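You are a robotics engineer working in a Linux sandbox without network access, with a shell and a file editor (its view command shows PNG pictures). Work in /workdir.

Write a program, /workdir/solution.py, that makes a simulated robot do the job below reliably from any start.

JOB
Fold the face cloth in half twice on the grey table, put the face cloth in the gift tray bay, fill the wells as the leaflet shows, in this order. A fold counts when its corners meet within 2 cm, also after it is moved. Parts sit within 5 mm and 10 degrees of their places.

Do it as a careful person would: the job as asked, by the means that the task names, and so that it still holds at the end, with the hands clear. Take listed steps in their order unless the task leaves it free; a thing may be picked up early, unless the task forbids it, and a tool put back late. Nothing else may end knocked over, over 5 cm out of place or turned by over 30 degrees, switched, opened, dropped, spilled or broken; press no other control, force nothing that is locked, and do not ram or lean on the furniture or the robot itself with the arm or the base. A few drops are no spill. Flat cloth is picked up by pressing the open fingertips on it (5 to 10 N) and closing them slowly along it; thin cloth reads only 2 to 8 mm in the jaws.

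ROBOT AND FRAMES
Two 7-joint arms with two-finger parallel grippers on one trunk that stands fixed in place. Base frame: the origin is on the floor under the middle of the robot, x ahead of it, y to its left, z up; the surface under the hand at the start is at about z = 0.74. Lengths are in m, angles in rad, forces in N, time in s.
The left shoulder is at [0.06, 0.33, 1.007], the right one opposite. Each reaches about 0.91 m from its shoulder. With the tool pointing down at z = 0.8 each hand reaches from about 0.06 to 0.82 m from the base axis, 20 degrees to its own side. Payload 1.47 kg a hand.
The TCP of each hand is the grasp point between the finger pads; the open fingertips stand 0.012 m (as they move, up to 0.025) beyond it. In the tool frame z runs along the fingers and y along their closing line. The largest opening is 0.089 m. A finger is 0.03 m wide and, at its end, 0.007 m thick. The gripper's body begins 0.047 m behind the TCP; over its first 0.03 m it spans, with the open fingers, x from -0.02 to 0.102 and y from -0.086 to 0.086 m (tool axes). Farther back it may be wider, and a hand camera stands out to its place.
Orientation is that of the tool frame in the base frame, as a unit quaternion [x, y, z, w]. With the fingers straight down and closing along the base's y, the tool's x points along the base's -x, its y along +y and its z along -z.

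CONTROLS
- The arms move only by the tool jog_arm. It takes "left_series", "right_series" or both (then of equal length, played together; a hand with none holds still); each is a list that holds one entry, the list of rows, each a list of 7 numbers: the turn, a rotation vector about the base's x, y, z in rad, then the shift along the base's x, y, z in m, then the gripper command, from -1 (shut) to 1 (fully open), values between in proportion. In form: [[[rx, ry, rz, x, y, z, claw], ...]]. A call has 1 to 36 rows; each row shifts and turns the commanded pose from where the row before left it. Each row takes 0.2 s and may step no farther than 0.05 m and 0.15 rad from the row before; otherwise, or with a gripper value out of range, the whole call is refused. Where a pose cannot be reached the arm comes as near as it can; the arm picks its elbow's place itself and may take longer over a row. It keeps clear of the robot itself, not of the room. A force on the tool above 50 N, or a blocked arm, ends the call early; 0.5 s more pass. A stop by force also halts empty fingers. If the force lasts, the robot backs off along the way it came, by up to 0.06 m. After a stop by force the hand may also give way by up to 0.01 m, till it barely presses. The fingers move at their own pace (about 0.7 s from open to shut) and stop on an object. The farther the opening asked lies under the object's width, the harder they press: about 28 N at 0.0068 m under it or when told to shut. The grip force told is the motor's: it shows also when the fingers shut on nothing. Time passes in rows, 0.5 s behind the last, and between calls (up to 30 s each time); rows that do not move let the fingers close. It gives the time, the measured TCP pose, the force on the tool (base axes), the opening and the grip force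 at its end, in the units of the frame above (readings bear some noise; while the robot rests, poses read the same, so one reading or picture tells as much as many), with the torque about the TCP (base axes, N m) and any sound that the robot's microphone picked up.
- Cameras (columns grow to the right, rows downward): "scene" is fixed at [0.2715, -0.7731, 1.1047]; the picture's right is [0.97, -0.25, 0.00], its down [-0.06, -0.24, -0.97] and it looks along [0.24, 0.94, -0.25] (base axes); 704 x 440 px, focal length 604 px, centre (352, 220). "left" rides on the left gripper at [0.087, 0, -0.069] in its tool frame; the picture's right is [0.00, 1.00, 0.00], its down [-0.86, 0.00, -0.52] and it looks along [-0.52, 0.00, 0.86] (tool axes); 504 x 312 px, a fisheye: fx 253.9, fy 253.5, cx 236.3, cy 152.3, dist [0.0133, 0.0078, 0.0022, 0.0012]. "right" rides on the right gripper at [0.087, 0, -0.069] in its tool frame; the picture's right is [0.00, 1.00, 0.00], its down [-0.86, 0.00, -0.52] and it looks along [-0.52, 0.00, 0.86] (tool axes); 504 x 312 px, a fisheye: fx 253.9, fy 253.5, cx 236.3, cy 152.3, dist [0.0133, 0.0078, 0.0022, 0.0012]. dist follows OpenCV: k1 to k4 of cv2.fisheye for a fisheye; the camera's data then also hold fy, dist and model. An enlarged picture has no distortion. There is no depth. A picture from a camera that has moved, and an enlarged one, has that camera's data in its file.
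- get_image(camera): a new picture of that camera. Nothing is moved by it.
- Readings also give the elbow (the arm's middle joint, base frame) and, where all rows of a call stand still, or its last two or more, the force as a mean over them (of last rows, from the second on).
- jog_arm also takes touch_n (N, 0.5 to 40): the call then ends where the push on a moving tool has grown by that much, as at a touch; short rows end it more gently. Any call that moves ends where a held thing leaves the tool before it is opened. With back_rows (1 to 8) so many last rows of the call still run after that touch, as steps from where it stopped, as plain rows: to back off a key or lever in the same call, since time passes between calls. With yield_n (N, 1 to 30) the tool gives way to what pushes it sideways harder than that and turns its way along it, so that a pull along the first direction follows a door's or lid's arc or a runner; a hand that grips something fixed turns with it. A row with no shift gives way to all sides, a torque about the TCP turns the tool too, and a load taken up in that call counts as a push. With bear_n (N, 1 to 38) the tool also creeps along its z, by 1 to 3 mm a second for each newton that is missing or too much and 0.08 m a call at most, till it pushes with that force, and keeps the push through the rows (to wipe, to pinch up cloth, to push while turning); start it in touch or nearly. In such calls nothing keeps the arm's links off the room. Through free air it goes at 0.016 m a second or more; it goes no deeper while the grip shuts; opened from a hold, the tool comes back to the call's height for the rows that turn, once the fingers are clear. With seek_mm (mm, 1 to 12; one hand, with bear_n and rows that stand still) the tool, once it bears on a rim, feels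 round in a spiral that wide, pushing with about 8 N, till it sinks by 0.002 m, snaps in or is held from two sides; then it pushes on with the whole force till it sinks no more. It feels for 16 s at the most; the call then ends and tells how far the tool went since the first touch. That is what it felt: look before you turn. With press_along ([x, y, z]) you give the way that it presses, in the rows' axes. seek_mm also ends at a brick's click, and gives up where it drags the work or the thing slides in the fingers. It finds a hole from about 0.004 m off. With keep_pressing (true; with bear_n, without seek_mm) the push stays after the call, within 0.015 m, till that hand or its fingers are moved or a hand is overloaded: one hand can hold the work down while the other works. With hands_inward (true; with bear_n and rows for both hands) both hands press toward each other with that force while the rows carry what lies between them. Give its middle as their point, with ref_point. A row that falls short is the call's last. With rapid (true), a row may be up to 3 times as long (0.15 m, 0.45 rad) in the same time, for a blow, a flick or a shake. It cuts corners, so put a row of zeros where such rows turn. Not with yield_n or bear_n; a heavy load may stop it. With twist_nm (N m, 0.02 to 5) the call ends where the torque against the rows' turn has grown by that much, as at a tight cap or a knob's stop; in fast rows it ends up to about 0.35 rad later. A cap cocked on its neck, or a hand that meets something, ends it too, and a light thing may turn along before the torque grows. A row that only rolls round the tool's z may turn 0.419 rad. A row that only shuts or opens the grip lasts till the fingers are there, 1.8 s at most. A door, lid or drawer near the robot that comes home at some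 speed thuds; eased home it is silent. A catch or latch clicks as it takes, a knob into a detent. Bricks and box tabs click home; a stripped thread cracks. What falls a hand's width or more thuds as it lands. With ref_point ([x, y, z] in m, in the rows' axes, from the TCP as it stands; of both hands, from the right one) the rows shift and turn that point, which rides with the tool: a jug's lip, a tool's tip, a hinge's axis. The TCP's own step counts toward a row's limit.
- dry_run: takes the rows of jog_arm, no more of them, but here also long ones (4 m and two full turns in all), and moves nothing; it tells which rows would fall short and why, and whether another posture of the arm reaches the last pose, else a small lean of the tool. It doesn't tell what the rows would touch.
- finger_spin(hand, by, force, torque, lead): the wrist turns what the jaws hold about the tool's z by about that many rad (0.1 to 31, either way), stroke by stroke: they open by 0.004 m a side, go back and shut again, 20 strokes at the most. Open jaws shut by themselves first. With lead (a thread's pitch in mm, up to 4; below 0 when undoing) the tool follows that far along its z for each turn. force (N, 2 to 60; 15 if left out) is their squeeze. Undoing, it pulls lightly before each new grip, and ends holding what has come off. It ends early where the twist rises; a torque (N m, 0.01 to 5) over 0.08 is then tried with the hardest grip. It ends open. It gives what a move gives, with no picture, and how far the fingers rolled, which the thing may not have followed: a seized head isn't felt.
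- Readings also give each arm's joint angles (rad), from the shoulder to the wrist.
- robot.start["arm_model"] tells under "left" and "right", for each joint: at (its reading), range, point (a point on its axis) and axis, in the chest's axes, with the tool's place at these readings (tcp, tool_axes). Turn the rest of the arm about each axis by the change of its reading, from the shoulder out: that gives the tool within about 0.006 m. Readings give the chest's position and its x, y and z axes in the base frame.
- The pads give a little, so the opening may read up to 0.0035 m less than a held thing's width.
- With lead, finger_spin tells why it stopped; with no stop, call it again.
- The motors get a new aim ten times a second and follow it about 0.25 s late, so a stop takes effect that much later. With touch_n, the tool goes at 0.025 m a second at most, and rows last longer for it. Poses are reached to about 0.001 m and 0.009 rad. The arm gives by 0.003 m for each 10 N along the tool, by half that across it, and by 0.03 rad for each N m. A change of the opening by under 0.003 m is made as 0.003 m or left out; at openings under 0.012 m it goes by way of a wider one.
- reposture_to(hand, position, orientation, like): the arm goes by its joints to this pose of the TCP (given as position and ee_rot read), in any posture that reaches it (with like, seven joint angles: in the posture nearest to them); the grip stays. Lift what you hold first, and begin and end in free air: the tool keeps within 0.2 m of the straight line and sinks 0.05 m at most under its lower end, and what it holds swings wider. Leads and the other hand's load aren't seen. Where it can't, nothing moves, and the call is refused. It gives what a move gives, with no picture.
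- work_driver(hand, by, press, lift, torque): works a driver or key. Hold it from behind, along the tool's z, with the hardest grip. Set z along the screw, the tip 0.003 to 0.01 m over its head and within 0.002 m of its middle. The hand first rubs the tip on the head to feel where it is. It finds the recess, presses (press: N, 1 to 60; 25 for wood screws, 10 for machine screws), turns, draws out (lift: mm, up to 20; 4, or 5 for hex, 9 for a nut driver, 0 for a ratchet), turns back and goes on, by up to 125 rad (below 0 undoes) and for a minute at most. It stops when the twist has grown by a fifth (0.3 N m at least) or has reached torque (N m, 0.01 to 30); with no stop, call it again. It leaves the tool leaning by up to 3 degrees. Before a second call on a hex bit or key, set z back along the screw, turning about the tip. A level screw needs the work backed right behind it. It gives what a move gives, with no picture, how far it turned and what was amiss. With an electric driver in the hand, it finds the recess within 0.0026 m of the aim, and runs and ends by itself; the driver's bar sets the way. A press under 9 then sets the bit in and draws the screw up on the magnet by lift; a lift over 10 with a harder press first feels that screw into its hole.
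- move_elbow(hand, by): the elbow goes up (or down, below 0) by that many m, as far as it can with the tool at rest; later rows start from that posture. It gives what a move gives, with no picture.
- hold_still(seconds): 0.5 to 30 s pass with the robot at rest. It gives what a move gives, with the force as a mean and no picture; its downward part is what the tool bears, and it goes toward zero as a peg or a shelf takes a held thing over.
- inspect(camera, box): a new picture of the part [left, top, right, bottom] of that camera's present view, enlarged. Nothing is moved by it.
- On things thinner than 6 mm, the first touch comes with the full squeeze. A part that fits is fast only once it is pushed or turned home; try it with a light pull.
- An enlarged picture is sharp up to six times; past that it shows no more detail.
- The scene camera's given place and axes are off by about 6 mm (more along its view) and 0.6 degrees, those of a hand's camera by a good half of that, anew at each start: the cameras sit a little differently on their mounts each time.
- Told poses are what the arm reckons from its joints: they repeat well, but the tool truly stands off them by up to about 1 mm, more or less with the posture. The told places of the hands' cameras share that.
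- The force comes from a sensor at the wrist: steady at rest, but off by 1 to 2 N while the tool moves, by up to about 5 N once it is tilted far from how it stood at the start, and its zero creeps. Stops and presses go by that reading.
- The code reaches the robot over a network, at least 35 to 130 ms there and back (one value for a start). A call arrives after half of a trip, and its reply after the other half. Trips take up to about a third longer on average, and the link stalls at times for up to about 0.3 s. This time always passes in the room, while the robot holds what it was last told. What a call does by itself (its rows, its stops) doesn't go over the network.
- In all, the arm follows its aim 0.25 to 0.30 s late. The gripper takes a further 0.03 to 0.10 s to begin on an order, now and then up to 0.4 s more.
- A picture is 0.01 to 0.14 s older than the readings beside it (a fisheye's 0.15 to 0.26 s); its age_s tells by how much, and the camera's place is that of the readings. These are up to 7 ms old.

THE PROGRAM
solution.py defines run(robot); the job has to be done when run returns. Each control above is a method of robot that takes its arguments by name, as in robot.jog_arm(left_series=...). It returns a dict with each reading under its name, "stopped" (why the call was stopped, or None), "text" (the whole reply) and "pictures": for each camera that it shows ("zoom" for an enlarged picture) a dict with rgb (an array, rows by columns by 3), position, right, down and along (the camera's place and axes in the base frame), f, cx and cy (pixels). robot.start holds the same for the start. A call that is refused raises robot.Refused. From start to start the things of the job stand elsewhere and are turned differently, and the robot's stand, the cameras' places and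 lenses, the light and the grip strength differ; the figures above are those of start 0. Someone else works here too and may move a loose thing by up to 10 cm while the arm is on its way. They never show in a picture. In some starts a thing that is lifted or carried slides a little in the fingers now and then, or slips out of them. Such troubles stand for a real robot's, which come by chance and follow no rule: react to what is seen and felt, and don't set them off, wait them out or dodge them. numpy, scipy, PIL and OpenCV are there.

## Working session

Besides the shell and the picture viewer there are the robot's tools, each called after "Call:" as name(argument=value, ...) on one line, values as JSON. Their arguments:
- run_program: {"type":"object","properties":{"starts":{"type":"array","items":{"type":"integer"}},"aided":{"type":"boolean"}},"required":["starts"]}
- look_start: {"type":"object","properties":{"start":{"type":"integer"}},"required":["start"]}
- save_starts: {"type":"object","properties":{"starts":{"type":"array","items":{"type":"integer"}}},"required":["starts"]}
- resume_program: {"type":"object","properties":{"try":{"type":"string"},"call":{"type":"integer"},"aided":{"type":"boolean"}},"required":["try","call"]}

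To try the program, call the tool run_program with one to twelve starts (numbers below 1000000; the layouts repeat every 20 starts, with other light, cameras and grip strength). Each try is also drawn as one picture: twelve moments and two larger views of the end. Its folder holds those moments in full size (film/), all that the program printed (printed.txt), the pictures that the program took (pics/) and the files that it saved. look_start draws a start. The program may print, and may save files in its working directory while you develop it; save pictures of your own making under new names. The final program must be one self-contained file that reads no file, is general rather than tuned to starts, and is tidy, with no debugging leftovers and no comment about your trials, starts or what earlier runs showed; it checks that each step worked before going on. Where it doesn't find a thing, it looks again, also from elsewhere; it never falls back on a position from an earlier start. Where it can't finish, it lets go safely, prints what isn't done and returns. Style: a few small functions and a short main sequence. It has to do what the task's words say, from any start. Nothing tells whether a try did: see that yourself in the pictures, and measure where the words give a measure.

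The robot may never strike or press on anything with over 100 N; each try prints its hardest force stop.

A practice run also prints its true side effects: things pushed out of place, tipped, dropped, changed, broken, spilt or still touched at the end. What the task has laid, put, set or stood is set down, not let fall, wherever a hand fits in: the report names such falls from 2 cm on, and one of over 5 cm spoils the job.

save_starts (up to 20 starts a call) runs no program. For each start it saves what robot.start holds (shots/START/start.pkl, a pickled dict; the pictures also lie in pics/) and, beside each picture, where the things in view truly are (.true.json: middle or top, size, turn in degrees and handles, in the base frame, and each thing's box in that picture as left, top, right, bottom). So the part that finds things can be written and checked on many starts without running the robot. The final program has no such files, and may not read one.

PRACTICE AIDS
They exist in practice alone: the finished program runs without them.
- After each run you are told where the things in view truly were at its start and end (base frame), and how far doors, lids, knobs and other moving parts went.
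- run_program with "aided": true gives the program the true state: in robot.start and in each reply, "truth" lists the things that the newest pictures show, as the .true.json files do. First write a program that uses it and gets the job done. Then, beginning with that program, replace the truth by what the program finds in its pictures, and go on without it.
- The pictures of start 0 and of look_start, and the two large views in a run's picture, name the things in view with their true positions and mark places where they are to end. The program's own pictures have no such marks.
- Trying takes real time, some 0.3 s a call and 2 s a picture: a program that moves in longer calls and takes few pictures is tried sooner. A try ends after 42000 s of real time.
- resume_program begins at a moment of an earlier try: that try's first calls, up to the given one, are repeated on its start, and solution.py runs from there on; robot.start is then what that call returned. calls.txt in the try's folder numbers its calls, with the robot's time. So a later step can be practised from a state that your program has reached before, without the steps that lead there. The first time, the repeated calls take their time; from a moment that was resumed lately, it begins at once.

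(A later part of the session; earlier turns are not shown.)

```bash
cd /workdir && ls && wc -l src/*.py && cat src/f_cloth.py
```

```text
__pycache__
build.sh
calib013.pkl
dev.py
ed1.py
ed2.py
ed3.py
lg.sh
lib.py
mont.py
old_carry.txt
pics
pp.py
prog.py
runs
see.py
shots
sight.pkl
snaps.py
solution.py
src
src_021
src_022
src_023
src_024
src_026
start0
sub.py
t1.py
t10.py
t11.py
t12.py
t13.py
t14.py
t15.py
t16.py
t17.py
t18.py
t19.py
t2.py
t20.py
t21.py
t22.py
t23.py
t24.py
t25.py
t26.py
t27.py
t28.py
t29.py
t3.py
t30.py
t31.py
t32.py
t33.py
t4.py
t5.py
t6.py
t7.py
t8.py
t8h.py
t9.py
tc.py
tops.py
tsee.py
v
views.py
viz.py
  140 src/a_head.py
  113 src/b_arms.py
  125 src/c_see.py
  187 src/d_scene.py
  228 src/e_parts.py
  287 src/e_stray.py
  427 src/f_cloth.py
   55 src/z_main.py
 1562 total


# ---------------------------------------------------------------- seeing the cloth

SIDE = 0.275
Corner = namedtuple("Corner", "at inward index doubt")
Cloth = namedtuple("Cloth", "outline middle along length width folds ragged")


def cloth_outline(picture, near, within, z=TABLE + 0.004):
    """The outline of the largest yellow patch: anticlockwise, a point for each mm. None if there is no large one."""
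    xy = grid(near, within)
    red, green, blue = np.moveaxis(np.nan_to_num(colours(picture, xy, z)), 2, 0)
    yellow = (red - blue > 0.28 * (red + 10)) & (green - blue > 0.62 * (red - blue)) & (green - blue < 1.5 * (red - blue))
    mask = cv2.morphologyEx(yellow.astype(np.uint8), cv2.MORPH_CLOSE, np.ones((3, 3)))
    contour = max(cv2.findContours(mask, cv2.RETR_EXTERNAL, cv2.CHAIN_APPROX_NONE)[0], key=cv2.contourArea, default=None)
    if contour is None or cv2.contourArea(contour) < 3000:
        return None
    line = gaussian_filter1d(xy[contour[:, 0, 1], contour[:, 0, 0]], 1.5, axis=0, mode="wrap")
    line = line[::int(np.sign(cross(line, np.roll(line, -1, 0)).sum()))]
    length = np.cumsum(dist(line, np.roll(line, 1, 0)))
    return np.transpose([np.interp(np.arange(0, length[-1], MM), length, c, period=length[-1]) for c in line.T])


def straight(points):
    """Middle, direction and roughness of a run of points."""
    middle = points.mean(0)
    _, spread, axes = np.linalg.svd(points - middle, full_matrices=False)
    return middle, axes[0] * np.sign(axes[0] @ (points[-1] - points[0])), spread[1] / np.sqrt(len(points))


def find_corners(outline):
    """The corners of an outline. The cloth's own are sharp and square with straight sides: they leave little doubt."""
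    def opening(u, v):
        return np.degrees(np.arctan2(cross(u, v), (u * v).sum(-1))) % 360

    angles = opening(np.roll(outline, -18, 0) - outline, np.roll(outline, 18, 0) - outline)
    corners = []
    for index in np.flatnonzero((angles < 135) & (-angles == maximum_filter1d(-angles, 31, mode="wrap"))):
        (p, u, rough_u), (q, v, rough_v) = (straight(outline[(index + way * np.arange(6, 45)) % len(outline)]) for way in (1, -1))
        if 25 < opening(u, v) < 150:
            tip = p + u * cross(q - p, v) / cross(u, v)
            blunt = dist(outline, tip).min()
            doubt = abs(opening(u, v) - 90) / 15 + blunt / 0.004 + max(rough_u, rough_v) / MM
            corners.append(Corner(tip if blunt < 0.006 else outline[index], heading(u + v), index, doubt))
    return corners


def corner_near(outline, xy, within):
    corners = [c for c in find_corners(outline) if dist(c.at, xy) < within] if outline is not None else []
    return min(corners, key=lambda c: c.doubt, default=None)


def corner_pair(outline):
    """Two of the cloth's own corners with their whole edge lying open, the cloth to the left of it; or None."""
    corners = [c for c in find_corners(outline) if c.doubt < 2.6]
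    pairs = []
    for a, b in permutations(corners, 2):
        length, angle = (b.index - a.index) % len(outline) * MM, heading(b.at - a.at)
        askew = max(abs(wrap(a.inward - angle - 45)), abs(wrap(b.inward - angle - 135)))
        if 0.7 * SIDE < length < 1.15 * SIDE and dist(a.at, b.at) > 0.6 * SIDE and askew < 55:
            pairs.append((a.doubt + b.doubt + abs(wrap(angle - 80)) / 45 + abs(length - SIDE) / 0.04, a, b))
    return min(pairs, key=lambda pair: pair[0])[1:] if pairs else None


def inner_edge(picture, outline):
    """How far inside its outline the cloth shows the dark edge of a layer."""
    xy = grid(outline.mean(0), 0.18)
    light = np.nan_to_num(colours(picture, xy, TABLE + 0.015))[..., :2].mean(2)
    dark = light < 0.94 * cv2.morphologyEx(light, cv2.MORPH_CLOSE, np.ones((9, 9))) - 1
    inside = cv2.fillPoly(np.zeros(dark.shape, np.uint8), [np.rint((outline - xy[0, 0]) / MM).astype(np.int32)[:, ::-1]], 1)
    return np.sort(cv2.distanceTransform(inside, cv2.DIST_L2, 3) * dark, axis=None)[-25] * MM


def as_cloth(picture, outline, along):
    """The rectangle that the cloth fits, its length about `along` if it is square, and how often it is folded."""
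    steps = np.roll(outline, -10, 0) - outline
    angle = np.degrees(np.angle(np.sum((steps[:, 0] + 1j * steps[:, 1]) ** 4))) / 4
    angle += 90 * np.round(wrap(along - angle) / 90)
    axes = toward(np.array([angle, angle + 90]))
    low, high = np.percentile(outline @ axes.T, [6, 94], axis=0)
    length, width = high - low
    if width > 1.5 * length:
        return as_cloth(picture, outline, (angle + 90) % 180)
    filled = cross(outline, np.roll(outline, -1, 0)).sum() / 2 / np.prod(np.ptp(outline @ axes.T, axis=0))
    fits = [filled > 0.85 and abs(length - SIDE / folds) < 0.022 and abs(width - SIDE / 2) < 0.018 for folds in (1, 2)]
    return Cloth(outline, (low + high) / 2 @ axes, angle, length, width, int(np.dot(fits, (1, 2))), inner_edge(picture, outline) > 0.028)


def look_at_cloth(scene, near, along):
    """The cloth as seen from straight above. It is looked for round `near`, then further afield."""
    scene.arms.asked["left"] = OPEN
    for spot in (near, (0.5, 0.4), (0.55, 0.1), (0.65, 0.3), (0.5, -0.1)):
        for _ in range(3):
            picture = scene.arms.look("left", at_height(spot, TABLE), outward("left", spot) / 2, 0.42, 0.28, 25, 5)
            outline = cloth_outline(picture, spot, 0.27, TABLE + 0.01)
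            if outline is None:
                break
            if abs(outline - spot).max() < 0.23:
                scene.note_cloth(outline)
                return as_cloth(picture, outline, along)
            spot = (outline.min(0) + outline.max(0)) / 2
    raise Trouble("the face cloth was not found")


# ---------------------------------------------------------------- folding the cloth

CORNER_INSET, CORNER_GAP, HELD_SIDE = 0.02, 0.04, 0.238
CORNER_LEAN = {"left": 0, "right": 30}
CORNER_BACK = {"left": (0.027, 0.010), "right": (0.047, 0.023)}
END_INSET, END_GAP, END_BACK = 0.028, 0.044, (0.064, 0.0045)
OVERHANG = 0.031
UNCOVER = (-0.13, 0.14)


def fingers_at(xy, height, turn, opening=None):
    """The Via that puts the lowest edge of the fingertips over xy, at a height above the table."""
    low_edge = 0.012 * unit(turn[:2, 0]) * (turn[2, 0] > 0.15)
    return Via(tips_at(xy + low_edge, TABLE + height, turn, opening or 0.01), turn, opening)


def reaching(hand, xy, height, facing, lean=0):
    """A turn of the hand, leaning at least by `lean`, in which it reaches a place."""
    return tool(facing, max(lean, least_lean(hand, xy + 0.012 * toward(facing), TABLE + height, facing)))


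def pinch(arms, hand, xy, turn, gap, force=7, top=0.012):
    """Presses the open fingertips on the cloth and closes them along it. Tells whether cloth is in the jaws."""
    arms.move({hand: [fingers_at(xy, top + 0.03, turn, gap), fingers_at(xy, top, turn, gap), Via()]})
    arms.move({hand: [fingers_at(xy, -0.01, turn, gap)]}, touch_n=5)
    arms.move({hand: [Via(), Via(opening=0.0), Via()]}, bear_n=force, press_along=[0, 0, -1])
    return has_cloth(arms, hand)


def has_cloth(arms, hand):
    return arms.width(hand) > 0.0012


def release(arms, hands, gap):
    arms.move({hand: [Via(opening=gap), Via(), Via(arms.pose(hand)[0] + 0.09 * UP)] for hand in hands})


def release_toward(arms, angle, sweep=0.0):
    """Opens the left pinch toward an angle, where the cloth ends. The rear finger stays: it would drag the cloth back."""
    stages = ((0, 0, 0.014), (0.007, 0, None), (0.014, 0, 0.029), (0.021, 0, 0.044), (0.021, 0, 0.056), (0.021, 0.005, None),
              (0.021 + sweep, 0.012, None), (0.021 + sweep, 0.08, None))
    tcp, _ = arms.pose("left")
    arms.move({"left": [Via(tcp + at_height(shift * toward(angle), rise), None, gap) for shift, rise, gap in stages]}, step=0.025)


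def drag(scene, outline, about, shift, twist):
    """Slides the cloth by its leading part, so that the point `about` moves by `shift` and the rest trails flat."""
    arms, contour = scene.arms, outline.astype(np.float32)
    spots = grid(outline.mean(0), 0.15)[::5, ::5].reshape(-1, 2)
    depth = np.array([cv2.pointPolygonTest(contour, tuple(spot), True) for spot in spots])
    start = spots[((spots - about) @ unit(shift) - 3 * np.maximum(0.035 - depth, 0)).argmax()]
    end = about + shift + dist(start, about) * toward(heading(start - about) + twist)
    end[0] = max(end[0], scene.edge + 0.04)
    facing = heading(end - start) % 180 - 90
    turn = reaching("left", start, 0, facing)
    arms.travel(left=fingers_at(start, 0.12, turn, 0.05))
    if pinch(arms, "left", start, turn, 0.05, top=0.04):
        arms.move({"left": [fingers_at(start + 0.1 * (end - start), 0.03, turn),
                            fingers_at(end, 0.025, reaching("left", end, 0, facing + twist))]}, step=0.035)
    release(arms, ["left"], 0.05)
    return outline.mean(0) + end - start


def shake_out(scene, outline, start):
    """Hangs the cloth from its likeliest corner and trails it over the table, which brings other corners to light."""
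    arms, middle = scene.arms, outline.mean(0)
    tip = outline[dist(outline, middle).argmax()]
    corners = [c for c in find_corners(outline) if c.at[0] > scene.edge + 0.01 and off_tray(scene.tray, c.at) > 0.03]
    corner = min(corners + [Corner(tip, heading(middle - tip), 0, 9)], key=lambda c: c.doubt)
    xy = corner.at + CORNER_INSET * toward(corner.inward)
    turn = reaching("left", xy, 0, corner.inward % 180 - 90)
    arms.travel(left=fingers_at(xy, 0.12, turn, CORNER_GAP))
    if pinch(arms, "left", xy, turn, CORNER_GAP, top=0.03):
        stations = (((-0.03, 0), 0.36), ((-0.02, 0.1), 0.27), ((0.01, 0.22), 0.13), ((0.04, 0.33), 0.015))
        way = [fingers_at(xy, 0.05, turn), fingers_at((xy + middle) / 2, 0.25, turn)]
        arms.move({"left": way + [fingers_at(start + shift, height, tool(-15)) for shift, height in stations]}, step=0.04)
    release(arms, ["left"], CORNER_GAP)
    return start + [0, 0.15]


def corner_turn(hand, xy, height, angle=90, lean=0):
    """How a hand stands at its end of an edge that runs at `angle`: it closes along its corner's diagonal."""
    return reaching(hand, xy, height, angle - (135 if hand == "left" else 45), max(lean, CORNER_LEAN[hand]))


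def corner_hold(hand, xy, height, angle=90, lean=0, opening=None):
    return fingers_at(xy, height, corner_turn(hand, xy, height, angle, lean), opening)


def can_take(scene, right, left, askew=30):
    angle = heading(left.at - right.at)
    return (abs(wrap(angle - 85)) < askew and off_tray(scene.tray, right.at) > 0.04 and
            all(corner.at[0] > scene.edge + 0.02 and
                facing_and_lean(corner_turn(hand, corner.at + CORNER_INSET * toward(corner.inward), 0, angle))[1] < 50
                for hand, corner in (("right", right), ("left", left))))


def spreading_pair(scene, outline, start):
    """Two places by which to spread the cloth out: the ends of a long straight stretch of its far side, corners if may be."""
    steps = np.roll(outline, -10, 0) - np.roll(outline, 10, 0)
    places = find_corners(outline) + [Corner(outline[i], heading(steps[i]) + 90, i, 4) for i in range(0, len(outline), 15)]

    def merit(pair):
        a, b = pair
        stretch = np.roll(outline, -a.index, 0)[:(b.index - a.index) % len(outline) + 1]
        bulge = abs(cross(stretch - a.at, unit(b.at - a.at))).max()
        return dist(a.at, b.at) - 4 * bulge - 0.015 * (min(a.doubt, 4) + min(b.doubt, 4)) + 0.3 * (a.at[0] + b.at[0])

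    pairs = [(a, b) for a, b in permutations(places, 2) if dist(a.at, b.at) > 0.15 and start[1] - 0.045 < a.at[1] < b.at[1]]
    return next((pair for pair in sorted(pairs, key=merit, reverse=True) if can_take(scene, *pair, 55)), None)


def take_corners(arms, right, left):
    """Pinches up a corner with each hand, after a close look at it. Tells whether both are held."""
    corners, angle = {"right": right, "left": left}, heading(left.at - right.at)
    arms.travel(**{hand: corner_hold(hand, c.at, 0.14, angle, opening=CORNER_GAP) for hand, c in corners.items()})
    arms.move({hand: [corner_hold(hand, c.at + CORNER_INSET * toward(c.inward), 0.055, angle, opening=CORNER_GAP), Via()]
               for hand, c in corners.items()})
    for hand, corner in corners.items():
        picture = arms.picture(hand, at_height(corner.at, TABLE), 0.08)
        corner = corner_near(cloth_outline(picture, corner.at, 0.1), corner.at, 0.02) or corner
        xy = corner.at + CORNER_INSET * toward(corner.inward)
        if not pinch(arms, hand, xy, corner_turn(hand, xy, 0, angle), CORNER_GAP):
            return False
    return True


def abreast(start, span, *stations, lean=0):
    """The ways of both hands, `span` apart, through stations given as (distance ahead of `start`, height)."""
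    return {hand: [corner_hold(hand, start + [x, span * (hand == "left")], height, lean=lean) for x, height in stations]
            for hand in SHOULDER}


def both_hold(arms):
    return all(has_cloth(arms, hand) for hand in SHOULDER)


def hang(arms, start, span):
    """Lifts the cloth with the hands `span` apart, then pulls it taut. Gives their distance."""
    rise = abreast(start, span, (0, 0.15), (0.03, 0.29))
    if arms.move({hand: [Via(arms.pose(hand)[0] + 0.03 * UP)] + way for hand, way in rise.items()}, step=0.04) or not both_hold(arms):
        return span
    before = arms.pose("left")[0]
    arms.move({"left": [Via(before + [0, 0.33 - span, 0])]}, touch_n=2)
    return span + arms.pose("left")[0][1] - before[1] - 0.005


def lay_flat(arms, start, span):
    """Trails the hanging cloth over the table toward the robot and lets go: its far side comes to lie open."""
    far = np.clip(0.84 - dist(start, SHOULDER["right"][:2]), 0, 0.11)
    arms.move(abreast(start, span, (far + 0.03, 0.32), (far + 0.02, 0.24), (far - 0.06, 0.18), (-0.105, 0.14 - far), (-0.11, 0.02)), step=0.03)
    release(arms, SHOULDER, CORNER_GAP)


def first_fold(arms, start, span):
    """Lays the hanging cloth's lower half on the table and the held corners on its corners. Tells whether those showed."""
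    arms.move(abreast(start, span, (0.04, 0.255), (-0.04, 0.21), (-0.11, 0.15), (-0.185, 0.085)), step=0.03)
    arms.move(abreast(start, span, (-0.14, 0.095), (-0.11, 0.09), (-0.11, 0.09), lean=15), step=0.03)
    lower = {}
    for hand in SHOULDER:
        xy = start + [0.015, span + 0.014 if hand == "left" else -0.014]
        corner = corner_near(cloth_outline(arms.picture(hand, at_height(xy, TABLE), 0.1), xy, 0.1), xy, 0.05)
        if corner is None or not both_hold(arms):
            return False
        lower[hand] = corner.at
    if abs(dist(*lower.values()) - SIDE) > 0.025:
        return False
    angle = heading(lower["left"] - lower["right"])
    ahead, inward = toward(angle - 90), {"right": toward(angle), "left": -toward(angle)}
    goal = {hand: lower[hand] - back * ahead + inset * inward[hand] for hand, (back, inset) in CORNER_BACK.items()}
    excess = max(dist(*goal.values()) - span - 0.006, 0)
    arms.move({hand: [corner_hold(hand, goal[hand] + excess / 2 * inward[hand] - back * ahead, height, angle)
                      for back, height in ((0.025, 0.06), (0.005, 0.03), (0, 0.012))] for hand in goal}, step=0.025)
    release(arms, SHOULDER, 0.018)
    return True


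def open_and_fold(scene, cloth, start, tries):
    """One step toward the first fold: drags the cloth within reach, shakes or spreads it out, or folds it. Gives its new place."""
    arms, corners = scene.arms, corner_pair(cloth.outline)
    ready = corners and can_take(scene, *corners)
    twist = corners and wrap(80 - heading(corners[1].at - corners[0].at))
    if corners and not ready and abs(twist) < 45 and tries < 2:
        return drag(scene, cloth.outline, corners[0].at, start + [-0.01, -0.015] - corners[0].at, twist)
    pair = corners if ready else spreading_pair(scene, cloth.outline, start)
    if pair is None or tries % 6 == 5:
        return shake_out(scene, cloth.outline, start)
    if take_corners(arms, *pair):
        span = hang(arms, start, min(0.75 * SIDE, dist(pair[0].at, pair[1].at) - 0.01))
        if not (ready and abs(span - HELD_SIDE) < 0.018 and both_hold(arms) and first_fold(arms, start, span)):
            lay_flat(arms, start, span)
    else:
        release(arms, SHOULDER, CORNER_GAP)
    arms.travel(right=REST["right"])
    return start + [-0.02, 0.12]


def second_fold(arms, strip):
    """Pinches both layers in the middle of the strip's right end, and turns that over onto the left end."""
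    ahead, turn = toward(strip.along), reaching("left", strip.middle, 0.08, strip.along - 90)
    start = strip.middle - ahead * (strip.length / 2 - END_INSET)
    end = strip.middle + ahead * (strip.length / 2 - END_BACK[0]) + END_BACK[1] * toward(strip.along - 90)
    arms.travel(left=fingers_at(start, 0.1, turn, END_GAP))
    for force in (7, 9, 10):
        if pinch(arms, "left", start, turn, END_GAP + (force - 7) * 2 * MM, force) and arms.width("left") > 0.0076:
            arc = [fingers_at(start + (end - start) * (2 * s + 1 - np.cos(np.pi * s)) / 4,
                              0.008 + 0.08 * np.sin(np.pi * s) + 0.02 * s, turn) for s in np.arange(1, 11) / 10]
            arms.move({"left": arc}, step=0.035)
            return release_toward(arms, strip.along, 0.035)
        release_toward(arms, strip.along + 180)


def smooth(arms, square):
    """Brushes over the folded cloth toward its open side, which turns over an end that lies folded back."""
    ahead, turn = toward(square.along), reaching("left", square.middle, 0, square.along - 90)
    stations = ((-0.035, 0.1), (-0.035, 0.045), (-0.015, 0.029), (0.07, 0.027), (0.08, 0.09))
    way = [fingers_at(square.middle + shift * ahead, height, turn, 0.014) for shift, height in stations]
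    arms.travel(left=way[0])
    arms.move({"left": way[1:]}, step=0.025)


def slide(arms, square, goal, facing, twist):
    """Slides the folded cloth under the open fingertips till its middle is at `goal`, and turns it by `twist`."""
    turn, there = reaching("left", square.middle, 0, facing), reaching("left", goal, 0, facing + twist)
    arms.travel(left=fingers_at(square.middle, 0.12, turn, OPEN))
    arms.move({"left": [fingers_at(square.middle, 0.04, turn, OPEN), Via()]})
    arms.move({"left": [fingers_at(square.middle, -0.005, turn, OPEN)]}, touch_n=3)
    height = arms.pose("left")[0][2] - fingers_at(square.middle, 0, turn, OPEN).tcp[2]
    arms.move({"left": [fingers_at(goal, height, there, OPEN), Via()]}, step=0.025, swing=0.12, bear_n=3, press_along=[0, 0, -1])
    arms.move({"left": [Via(arms.pose("left")[0] + 0.07 * UP)]})


def lower_finger_at(xy, height, turn, opening=0.0):
    """The Via that puts the tip of a rolled hand's lower finger over xy, at a height above the table."""
    gap = max(opening, 0.01)
    return Via(at_height(xy, TABLE + height) + turn @ [0, gap / 2, -tip_length(gap)], turn, opening)


def take_open_side(scene, square):
    """Clamps all layers where the cloth's open side juts out over the table's edge. Tells whether they are held."""
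    arms, turn = scene.arms, tool(90, 0, 60)
    xy = np.array([scene.edge - 0.008, (square.middle + toward(square.along) * square.length / 2)[1]])
    arms.travel(left=fingers_at(xy - [0.02, 0], 0.14, tool(90), 0.075))
    way = [lower_finger_at(xy - [back, 0], height, turn, 0.075) for back, height in ((0.05, 0.04), (0.05, -0.03), (0, -0.03), (0, -0.006))]
    if not arms.move({"left": way}, step=0.03) and arms.arrived("left", way[-1]):
        arms.move({"left": [lower_finger_at(xy, -0.003, turn, gap) for gap in (0.06, 0.045, 0.03, 0.015, 0, 0, 0)]})
        if arms.width("left") > 0.0075:
            return True
    arms.move({"left": [way[-1], *way[1::-1], fingers_at(xy, 0.14, tool(90), 0.075)]}, step=0.03)
    return False


def lay_in_bay(scene):
    """Lifts the clamped cloth off the table and lays it in the bay, its fold first."""
    arms, here = scene.arms, scene.arms.pose("left")[0][:2]

    def over_bay(along, height, roll):
        xy = on_tray(scene.tray, np.add(BAY_MIDDLE, (0, along)))
        return within_reach("left", lower_finger_at(xy, height, tool(scene.tray[2], 0, roll)), at_height(xy, TABLE + height))

    way = [lower_finger_at(here + [ahead, 0], height, tool(90, 0, roll))
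           for ahead, height, roll in ((0.025, 0.04, 50), (0.055, 0.095, 35), (0.1, 0.15, 20))]
    way += [over_bay(*station) for station in ((0.22, 0.15, 20), (-0.055, 0.145, 25), (-0.055, 0.145, 25))]
    if not arms.move({"left": way}, step=0.03) and has_cloth(arms, "left"):
        stations = ((-0.055, 0.115, 28), (-0.03, 0.095, 37), (0.005, 0.065, 46), (0.031, 0.04, 50), (0.036, 0.028, 50))
        arms.move({"left": [over_bay(*station) for station in stations] + [Via()]}, step=0.025)
    tcp, turn = arms.pose("left")
    free = tcp + 0.013 * turn[:, 1]
    arms.move({"left": [Via(free, None, 0.036), Via(), Via(free - 0.05 * turn[:, 2]), Via(free - 0.06 * turn[:, 2] + 0.06 * UP)]}, step=0.02)


def make_room(scene, start):
    """Accounts for all parts, drawing the cloth aside if one may be under it, and clears them off the folding place."""
    cloth = look_at_cloth(scene, start + [0.06, 0.04], 90)
    if scene.missing():
        scene.arms.travel(left=REST["left"])
        scene.note_parts(scene.overview() + scene.all_round(scene.tray[:2] + [-0.18, 0.28]))
    if scene.missing():
        scene.arms.travel(right=REST["right"])
        scene.lost = cloth.middle
        cloth = look_at_cloth(scene, drag(scene, cloth.outline, cloth.middle, np.array(UNCOVER), 20), 90)
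    scene.arms.travel(left=REST["left"])
    if scene.missing():
        tidy_up(scene)
    for _ in range(4):
        if not clear_away(scene, lambda xy, shape: start[1] - (0.06 if shape is SOAP else 0.12) - xy[..., 1]):
            tidy_up(scene)
    scene.arms.travel(right=REST["right"]._replace(opening=OPEN))
    return cloth.middle


def cloth_into_bay(scene):
    """Looks at the cloth and takes the step that is due, till it lies folded twice in the middle of the bay."""
    arms = scene.arms
    start = np.array([scene.edge + 0.145, scene.tray[1] + 0.355])
    near, along, smoothed, tries = make_room(scene, start), 90, False, 0
    for _ in range(24):
        cloth = look_at_cloth(scene, near, along)
        near, along, bay = cloth.middle, cloth.along, on_tray(scene.tray, BAY_MIDDLE)
        brink = np.array([scene.edge + cloth.length / 2 - OVERHANG, min(0.58, start[1] + 0.39)])
        if cloth.folds == 2 and cloth.ragged and not smoothed:
            smooth(arms, cloth)
        elif cloth.folds == 0 or cloth.ragged:
            near, along, tries = open_and_fold(scene, cloth, start, tries), 90, tries + 1
        elif cloth.folds == 1:
            second_fold(arms, cloth)
        elif dist(near, bay) < 0.014:
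            arms.travel(left=REST["left"])
            return True
        elif dist(near, bay) < 0.06:
            slide(arms, cloth, bay, (along + 45) % 90 - 45, (scene.tray[2] - along + 45) % 90 - 45)
        elif abs(near[0] - brink[0]) > 0.007 or abs(near[1] - brink[1]) > 0.03 or abs(wrap(along - 180)) > 8:
            slide(arms, cloth, brink, along % 360 - 180, 180 - along % 360)
            near, along = brink, 180
        else:
            scene.note_tray()
            arms.travel(right=REST["right"])
            if take_open_side(scene, cloth):
                lay_in_bay(scene)
                near, along = on_tray(scene.tray, BAY_MIDDLE), scene.tray[2] + 90
        smoothed = cloth.ragged
    raise Trouble("the face cloth would not fold")
```

```bash
cd /workdir && cat solution.py | tail -80; cat dev.py; cat tc.py
```

```text
import sys; sys.path.insert(0,'/workdir')
import functools, traceback
import prog as P, dev
from dev import *
from prog import Via, UP, TABLE
def crumple(scene,start,s):
    rng=np.random.default_rng(s); arms=scene.arms
    c=P.look_at_cloth(scene,start+[.06,.04],90); xy=c.middle+(c.outline[rng.integers(len(c.outline))]-c.middle)*rng.uniform(.3,.7)
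    turn=P.reaching('left',xy,0,rng.uniform(-60,20)); arms.travel(left=P.fingers_at(xy,.12,turn,.05))
    P.pinch(arms,'left',xy,turn,.05,top=.05); m=start+[.02,.14]; d=P.toward(rng.uniform(0,360))*[.05,.07]
    arms.move({'left':[P.fingers_at(xy,.06,turn),P.fingers_at(m-d,.28,P.tool(rng.uniform(-90,30))),P.fingers_at(m+d,.03,P.tool(rng.uniform(-90,30)))]},step=.04)
    P.release(arms,['left'],.05); return m
def run(robot):
    spy=Spy(robot); s=start_no(); spy.cap=480 if s%20==14 else 300
    keep_pictures(P,spy); watch_cloth(P,spy); watch_strays(P,spy)
    lc=P.look_at_cloth
    def look(scene,near,along):
        c=lc(scene,near,along); b=[t for t in spy.truth if 'balm' in t['name'] and t['centre'][1]>spy.O[1]-.08]
        log('%d t=%.0f cloth folds %d rag %d L%d W%d a%d |'%(spy.n,spy.t,c.folds,c.ragged,c.length*1000,c.width*1000,c.along),cstr(spy,spy.O),[(t['centre'],t['tilt']) for t in b])
        if c.folds==1 and not c.ragged: raise Cap()
        return c
    P.look_at_cloth=look
    trace(P,spy,'shake_out drag take_corners hang first_fold lay_flat',args=False)
    P.UNCOVER={14:(-.14,.1),34:(-.13,.14),54:(-.13,.14),74:(-.10,.2),94:(-.14,.1)}.get(s)
    if s%20!=14:
        mr=P.make_room
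        P.make_room=lambda scene,start:(mr(scene,start),crumple(scene,start,s))[1]
    try: P.run(spy)
    except Cap: log('CAP')
    except Exception: log(traceback.format_exc())
"""logging wrappers for development"""
import os,time,pickle,functools,numpy as np
np.set_printoptions(suppress=True,linewidth=200,precision=4)
def log(*a):
    with open('log.txt','a') as f: print(*a,file=f)
def start_no(): return int(os.getcwd().split('start')[-1].split('_')[0])
class Cap(Exception): pass
class Spy:
    def __init__(s,r): s._r=r; s.start=r.start; s.Refused=r.Refused; s.t=0; s.n=0; s.truth=r.start.get('truth'); s.known={}; s.shots=[]; s.cap=1200
    def true(s,name): return [t for t in s.truth or [] if name in t['name']]
    def __getattr__(s,n):
        def f(**k):
            if s.t>s.cap: raise Cap()
            t=time.time(); r=getattr(s._r,n)(**k); s.t=r.get('time',s.t); s.n+=1
            if 'truth' in r and r['pictures']: s.truth=r['truth']
            keep=[l for l in r['text'].split('\n') if not any(x in l for x in('chest','elbow','joint','torque','ee_rot')) or 'reach' in l or 'stop' in l]
            with open('texts.txt','a') as g: print(s.n,n,'real %.1f'%(time.time()-t),{a:(len(b[0]) if 'series' in a else b) for a,b in k.items()},' | '.join(keep),file=g)
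            for l in r['text'].split('\n'):
                if 'out of reach' in l: log('   !!',s.n,l[:170])
            return r
        return f
def fmt(x):
    if isinstance(x,np.ndarray): return str(np.round(x,4)) if x.size<13 else 'arr'
    if isinstance(x,(tuple,list)): return '('+','.join(fmt(y) for y in x[:12])+')'
    if isinstance(x,float): return '%.4f'%x
    if isinstance(x,dict): return 'dict'
    return str(x) if isinstance(x,(str,int,bool,np.bool_,type(None))) else '.'
def trace(P,spy,names,args=True):
    for n in names.split():
        def w(f,n=n):
            @functools.wraps(f)
            def g(*a,**k):
                r=f(*a,**k); log('%d t=%.1f'%(spy.n,spy.t),n,fmt([x for x in a if fmt(x) not in('.','dict')]) if args else '','->',fmt(r)); return r
            return g
        setattr(P,n,w(getattr(P,n)))
def keep_pictures(P,spy):
    f=P.Arms.picture
    def g(self,hand,point,radius):
        p=f(self,hand,point,radius); q=dict(p,rgb=np.clip(p['rgb'],0,400).astype(np.float16),point=np.array(point))
        pickle.dump((q,spy.truth,{k:v for k,v in self.now.items() if k not in('pictures','truth','text')}),open('pic_%03d.pkl'%spy.n,'wb')); return p
    P.Arms.picture=g
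def cloth_truth(spy):
    t=spy.true('face cloth'); return np.array(t[0]['own_corners']) if t else None
def cstr(spy,O):
    c=cloth_truth(spy)
    if c is None: return 'none'
    c=np.rint((c-[*O,.74])*1000).astype(int); t=spy.true('face cloth')[0]
    d=c[:,None]-c[None]; sp=np.linalg.norm(d[...,:2],axis=2).max()
    if sp<90:
        m=np.rint(c[:,:2].mean(0)).astype(int)
        return 'at %d,%d: '%tuple(m)+' '.join('%d,%d,%d'%tuple(q-[*m,0]) for q in c)+' SPREAD %d/%d open %.2f top %d'%(sp,np.linalg.norm(d,axis=2).max(),t['lies_open'],(t['top_z']-.74)*1000)
    return ' '.join('%d,%d,%d'%tuple(q) for q in c)+' open %.2f top %d'%(t['lies_open'],(t['top_z']-.74)*1000)
def watch_cloth(P,spy):
    """truth of the corners at each picture, and a scene picture after each move with cloth in a hand"""
    import cv2
    O=np.array([t for t in spy.start['truth'] if t['name']=='grey table'][0]['top'][:2]); spy.O=O; spy.on=False; spy.both=False
    f=P.Arms.picture
    def g(self,hand,point,radius):
        p=f(self,hand,point,radius)
        if spy.on: log('   pic',spy.n,hand,cstr(spy,O))
        return p
    P.Arms.picture=g
    m=P.Arms.move
    def h(self,ways,*a,**k):
        r=m(self,ways,*a,**k)
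        if spy.on and any(self.asked[x]==0 for x in ways) and (len(ways)==1 or spy.both):
            w=' '.join('%s w%.1f tip%s'%(x[0],self.width(x)*1000,np.rint((self.pose(x)[0]+self.pose(x)[1][:,2]*.0245-[*O,.74])*1000).astype(int)) for x in ways)
            zoom(P,spy,self.pose(list(ways)[0])[0])
            log('   mv',spy.n,'t%.1f'%spy.t,w,'|',cstr(spy,O),'STOP' if r else '')
        return r
    P.Arms.move=h
def watch_parts(P,spy):
    """true place of the held part against the program's idea, just before it goes in"""
    f=P.insert
    def g(arms,shape,foot,xy,turn):
        spy.get_image(camera='right'); b=P.foot_place(arms,foot)
        c=[t for t in spy.truth if any(k in t['name'] for k in('guest','vial','balm'))]
        if c:
            t=min(c,key=lambda t:np.linalg.norm(np.array(t['centre'])-b-[0,0,.02]))
            held='%s w%.1f %s tilt %d'%(kind_of(t['name']),arms.width('right')*1000,np.round((np.array(t['centre'])-[0,0,t['size'][2]/2]-b)*1000,1),t['tilt'])
        else: held='?'
        if spy.miss: xy=xy+spy.miss(); held+=' MISS'
        t0=spy.t; r=f(arms,shape,foot,xy,turn); log('   %d'%spy.n,held,'insert %s took %.1f foot z %.1f'%(r,spy.t-t0,(P.foot_place(arms,foot)[2]-.744)*1000)); return r
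    spy.miss=None
    P.insert=g

def zoom(P,spy,p,half=0.13):
    import cv2
    c=spy.start['pictures']['scene']; c=dict(c,axes=P.camera_axes(c),position=np.array(c['position']))
    p=np.array([p[0],p[1],(p[2]+.74)/2]); uv=P.pixels(c,p); h=c['f']*half/np.linalg.norm(p-c['position'])
    H,W=c['rgb'].shape[:2]; box=np.clip([uv[0]-h,uv[1]-.75*h,uv[0]+h,uv[1]+.75*h],0,[W,H,W,H])
    try: im=spy.inspect(camera='scene',box=[int(v) for v in box])['pictures']['zoom']['rgb']
    except Exception: im=spy.get_image(camera='scene')['pictures']['scene']['rgb']
    cv2.imwrite('sc_%03d.jpg'%spy.n,im[:,:,::-1])

def kind_of(n): return 'vial' if 'vial' in n else 'balm' if 'balm' in n else n.split()[0] if 'guest' in n else None
def nearest(spy,kind,xy):
    c=[t for t in spy.truth or [] if kind_of(t['name'])==kind]
    return min(c,key=lambda t:np.linalg.norm(np.array(t['centre'][:2])-xy[:2])) if c else None
def sstr(P,spy,s):
    if s is None: return 'None'
    t=nearest(spy,s.kind,s.middle)
    out='%s at %s tilt %d head %d'%(s.kind,np.rint((s.middle-[0,0,.74])*1000).astype(int),np.degrees(np.arccos(np.clip(s.axis[2],-1,1))),P.heading(s.axis))
    return out+(' | true tilt %d yaw %d err %s'%(t['tilt'],t['yaw'],np.rint((s.middle-t['centre'])*1000).astype(int)) if t else ' | no truth')
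def watch_strays(P,spy):
    def wrap(n,show):
        f=getattr(P,n)
        @functools.wraps(f)
        def g(*a,**k):
            n0=spy.n; r=f(*a,**k); log('%d-%d t=%.0f %s'%(n0,spy.n,spy.t,n),show(r,*a)); return r
        setattr(P,n,g)
    def fit(r,sc,kind,near):
        pickle.dump((kind,near,sc.standing()),open('fit_%03d.pkl'%spy.n,'wb')); return '%.2f '%r[1]+sstr(P,spy,r[0])
    wrap('sight_stray',fit)
    wrap('settled',lambda r,*a:sstr(P,spy,r))
    wrap('move_aside',lambda r,sc,s,c,*pl:'%s %s'%(fmt(r),'TURN' if pl else 'free'))
    wrap('grip',lambda r,arms,*a:'%s w%.1f %s'%(fmt(r),arms.width('right')*1000,P.facing_and_lean(arms.pose('right')[1]).round()))
    wrap('tip_over',lambda r,sc,s,f:'facing %d'%f)
    wrap('set_down',lambda r,sc,k,*a:'%s %s %s'%(k,r,fmt(sc.parts[-1].at) if r else ''))
    wrap('tidy_up',lambda r,sc:'filled %d missing %s'%(len(sc.filled),sc.missing()))
    wrap('fill',lambda r,sc,w:'%s %s'%(w.kind,r))
    fo=P.follow
    def follow(scene,shape,foot,way):
        t0=spy.t; r=fo(scene,shape,foot,way); arms=scene.arms; b=P.foot_place(arms,foot)
        if not r:
            log('LOST',spy.n,'h%d'%(shape.height*1000),'after %.1f of %d rows'%(spy.t-t0,len(way)),'at',np.rint((b-[*spy.O,.74])*1000).astype(int),'w%.1f'%(arms.width('right')*1000),str(arms.now['stopped'])[:70])
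            spy.hold_still(seconds=1); spy.get_image(camera='right')
        elif spy.held: spy.get_image(camera='right')
        c=[t for t in spy.truth or [] if kind_of(t['name']) and abs(t['size'][2]-shape.height)<.001]
        if c and (spy.held or not r):
            t=min(c,key=lambda t:np.linalg.norm(np.array(t['centre'])-b-[0,0,shape.height/2])); e=(np.array(t['centre'])-[0,0,shape.height/2]-b)*1000
            if not r or abs(e).max()>2.5 or t['tilt']>2: log('   part',kind_of(t['name']),np.rint(e).astype(int),'tilt',t['tilt'])
        return r
    P.follow=follow; spy.held=False
    P.print=lambda *a:log('PRINT',spy.n,*a)
    init=P.Scene.__init__
    def start(self,arms): spy.scene=self; init(self,arms)
    P.Scene.__init__=start
    f=P.Scene.note_wells
    def note_wells(self):
        b=set(self.filled); f(self); a=set(self.filled); spy.scene=self
        if a!=b: log('%d note_wells lost %s gained %s'%(spy.n,[w.kind for w in b-a],[w.kind for w in a-b]))
    P.Scene.note_wells=note_wells
    r=P.Arms.reposture
    def rp(self,hand,via): log('REPOSTURE',spy.n,hand); r(self,hand,via)
    P.Arms.reposture=rp
def report(P,spy):
    spy.cap=1e9; spy.scene.note_tray()
    tr=[t for t in spy.truth or [] if t['name']=='gift tray']
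    if not tr: return log('no tray in view')
    a=tr[0]['yaw']-90; a=(a+90)%180-90; tray=np.r_[np.array(tr[0]['centre'][:2])-.0715*P.toward(a+90),a]; out=[]
    for w in P.WELLS:
        xy=P.on_tray(tray,w.at); t=nearest(spy,w.kind,xy)
        out.append('%s %s'%(w.kind[:3],'?' if t is None else '%d/%d/%d'%(P.dist(t['centre'][:2],xy)*1000,t['foot_top_z'][0]*1000-744,t['tilt'])+('/y%d'%((t['yaw']-a+15)%30-15) if w.shape is P.SOAP else '')))
    log('END t=%.0f'%spy.t,' '.join(out))
def induce(P,spy,s,soaps=2,tall=3):
    """practice only: let some parts fall on their way"""
    rng=np.random.default_rng(s); todo=set([*rng.choice(6,soaps,False),*6+rng.choice(5,tall,False)]); fill,follow=P.fill,P.follow; on=[False]
    @functools.wraps(fill)
    def f(scene,well):
        i=P.WELLS.index(well); on[0]=i in todo; todo.discard(i)
        try: return fill(scene,well)
        finally: on[0]=False
    def g(scene,shape,foot,way):
        if not on[0]: return follow(scene,shape,foot,way)
        on[0]=False; k=int(rng.integers(2,len(way)+1)); gap=shape.width+.014
        if k>=len(way)-1: way=way+[way[-1]._replace(tcp=way[-1].tcp+P.at_height(rng.normal(0,.005,2),0)),P.Via(),P.Via(opening=gap),P.Via()]
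        else: way=way[:k]+[way[k]._replace(opening=gap),way[k+1]]
        scene.arms.move({'right':way},step=.03); scene.lost=P.foot_place(scene.arms,foot)[:2]; log('DROP',spy.n,k,fmt(P.foot_place(scene.arms,foot))); return False
    P.fill,P.follow=f,g
def resumed(P,spy):
    """Arms for a resumed try"""
    st=dict(spy.hold_still(seconds=.5)); st['pictures']={h:spy.get_image(camera=h)['pictures'][h] for h in('left','right','scene')}; spy.start=st
    return P.Arms(spy)
"""tc.py cols run_dirs/pics -> top views of cloth with true corners (red digits), found corners (doubt), pair"""
import sys,pickle,glob,numpy as np,cv2
import prog as P
from PIL import Image
cols=int(sys.argv[1]); ims=[]; S=0.55
for f in sys.argv[2:]:
    p,t,now=pickle.load(open(f,'rb')); p['rgb']=p['rgb'].astype(np.float32)
    if p['hand']!='left' or abs(P.dist(p['position'],p['point'])-.42)>.02 or abs(p['point'][2]-.74)>1e-6: continue
    o=P.cloth_outline(p,p['point'][:2],.27,.75)
    if o is None: continue
    m=(o.min(0)+o.max(0))/2; xy=P.grid(m,.2); im=np.clip(np.nan_to_num(P.colours(p,xy,.75)),0,255).astype(np.uint8)[::-1,::-1].copy()
    uv=lambda q:(int(200-(q[1]-m[1])*1000),int(200-(q[0]-m[0])*1000))
    c=[x for x in t if 'face cloth' in x['name']]
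    for i,q in enumerate(c[0]['own_corners'] if c else []): cv2.circle(im,uv(q),5,(255,0,0),-1); cv2.putText(im,str(i),uv(q+np.array([0,-.006,0])),0,.7,(255,0,0),2)
    for k in P.find_corners(o):
        if k.doubt<4: cv2.putText(im,'%.1f'%k.doubt,uv(k.at-.03*P.toward(k.inward)+[0,.02]),0,.65,(0,0,255),2)
    pr=P.corner_pair(o)
    if pr: cv2.line(im,uv(pr[0].at),uv(pr[1].at),(0,160,0),2)
    cv2.putText(im,f.split('/')[-2][9:]+' '+f.split('_')[-1][:-4],(3,20),0,.7,(255,0,255),2); ims.append(cv2.resize(im[:400,:400],None,fx=S,fy=S,interpolation=cv2.INTER_AREA))
h=ims[0].shape[0]; rows=(len(ims)+cols-1)//cols; out=np.zeros((rows*h,cols*h,3),np.uint8)
for k,i in enumerate(ims): out[k//cols*h:k//cols*h+h,k%cols*h:k%cols*h+h]=i
Image.fromarray(out).save('v/a.png'); print(out.shape)
```

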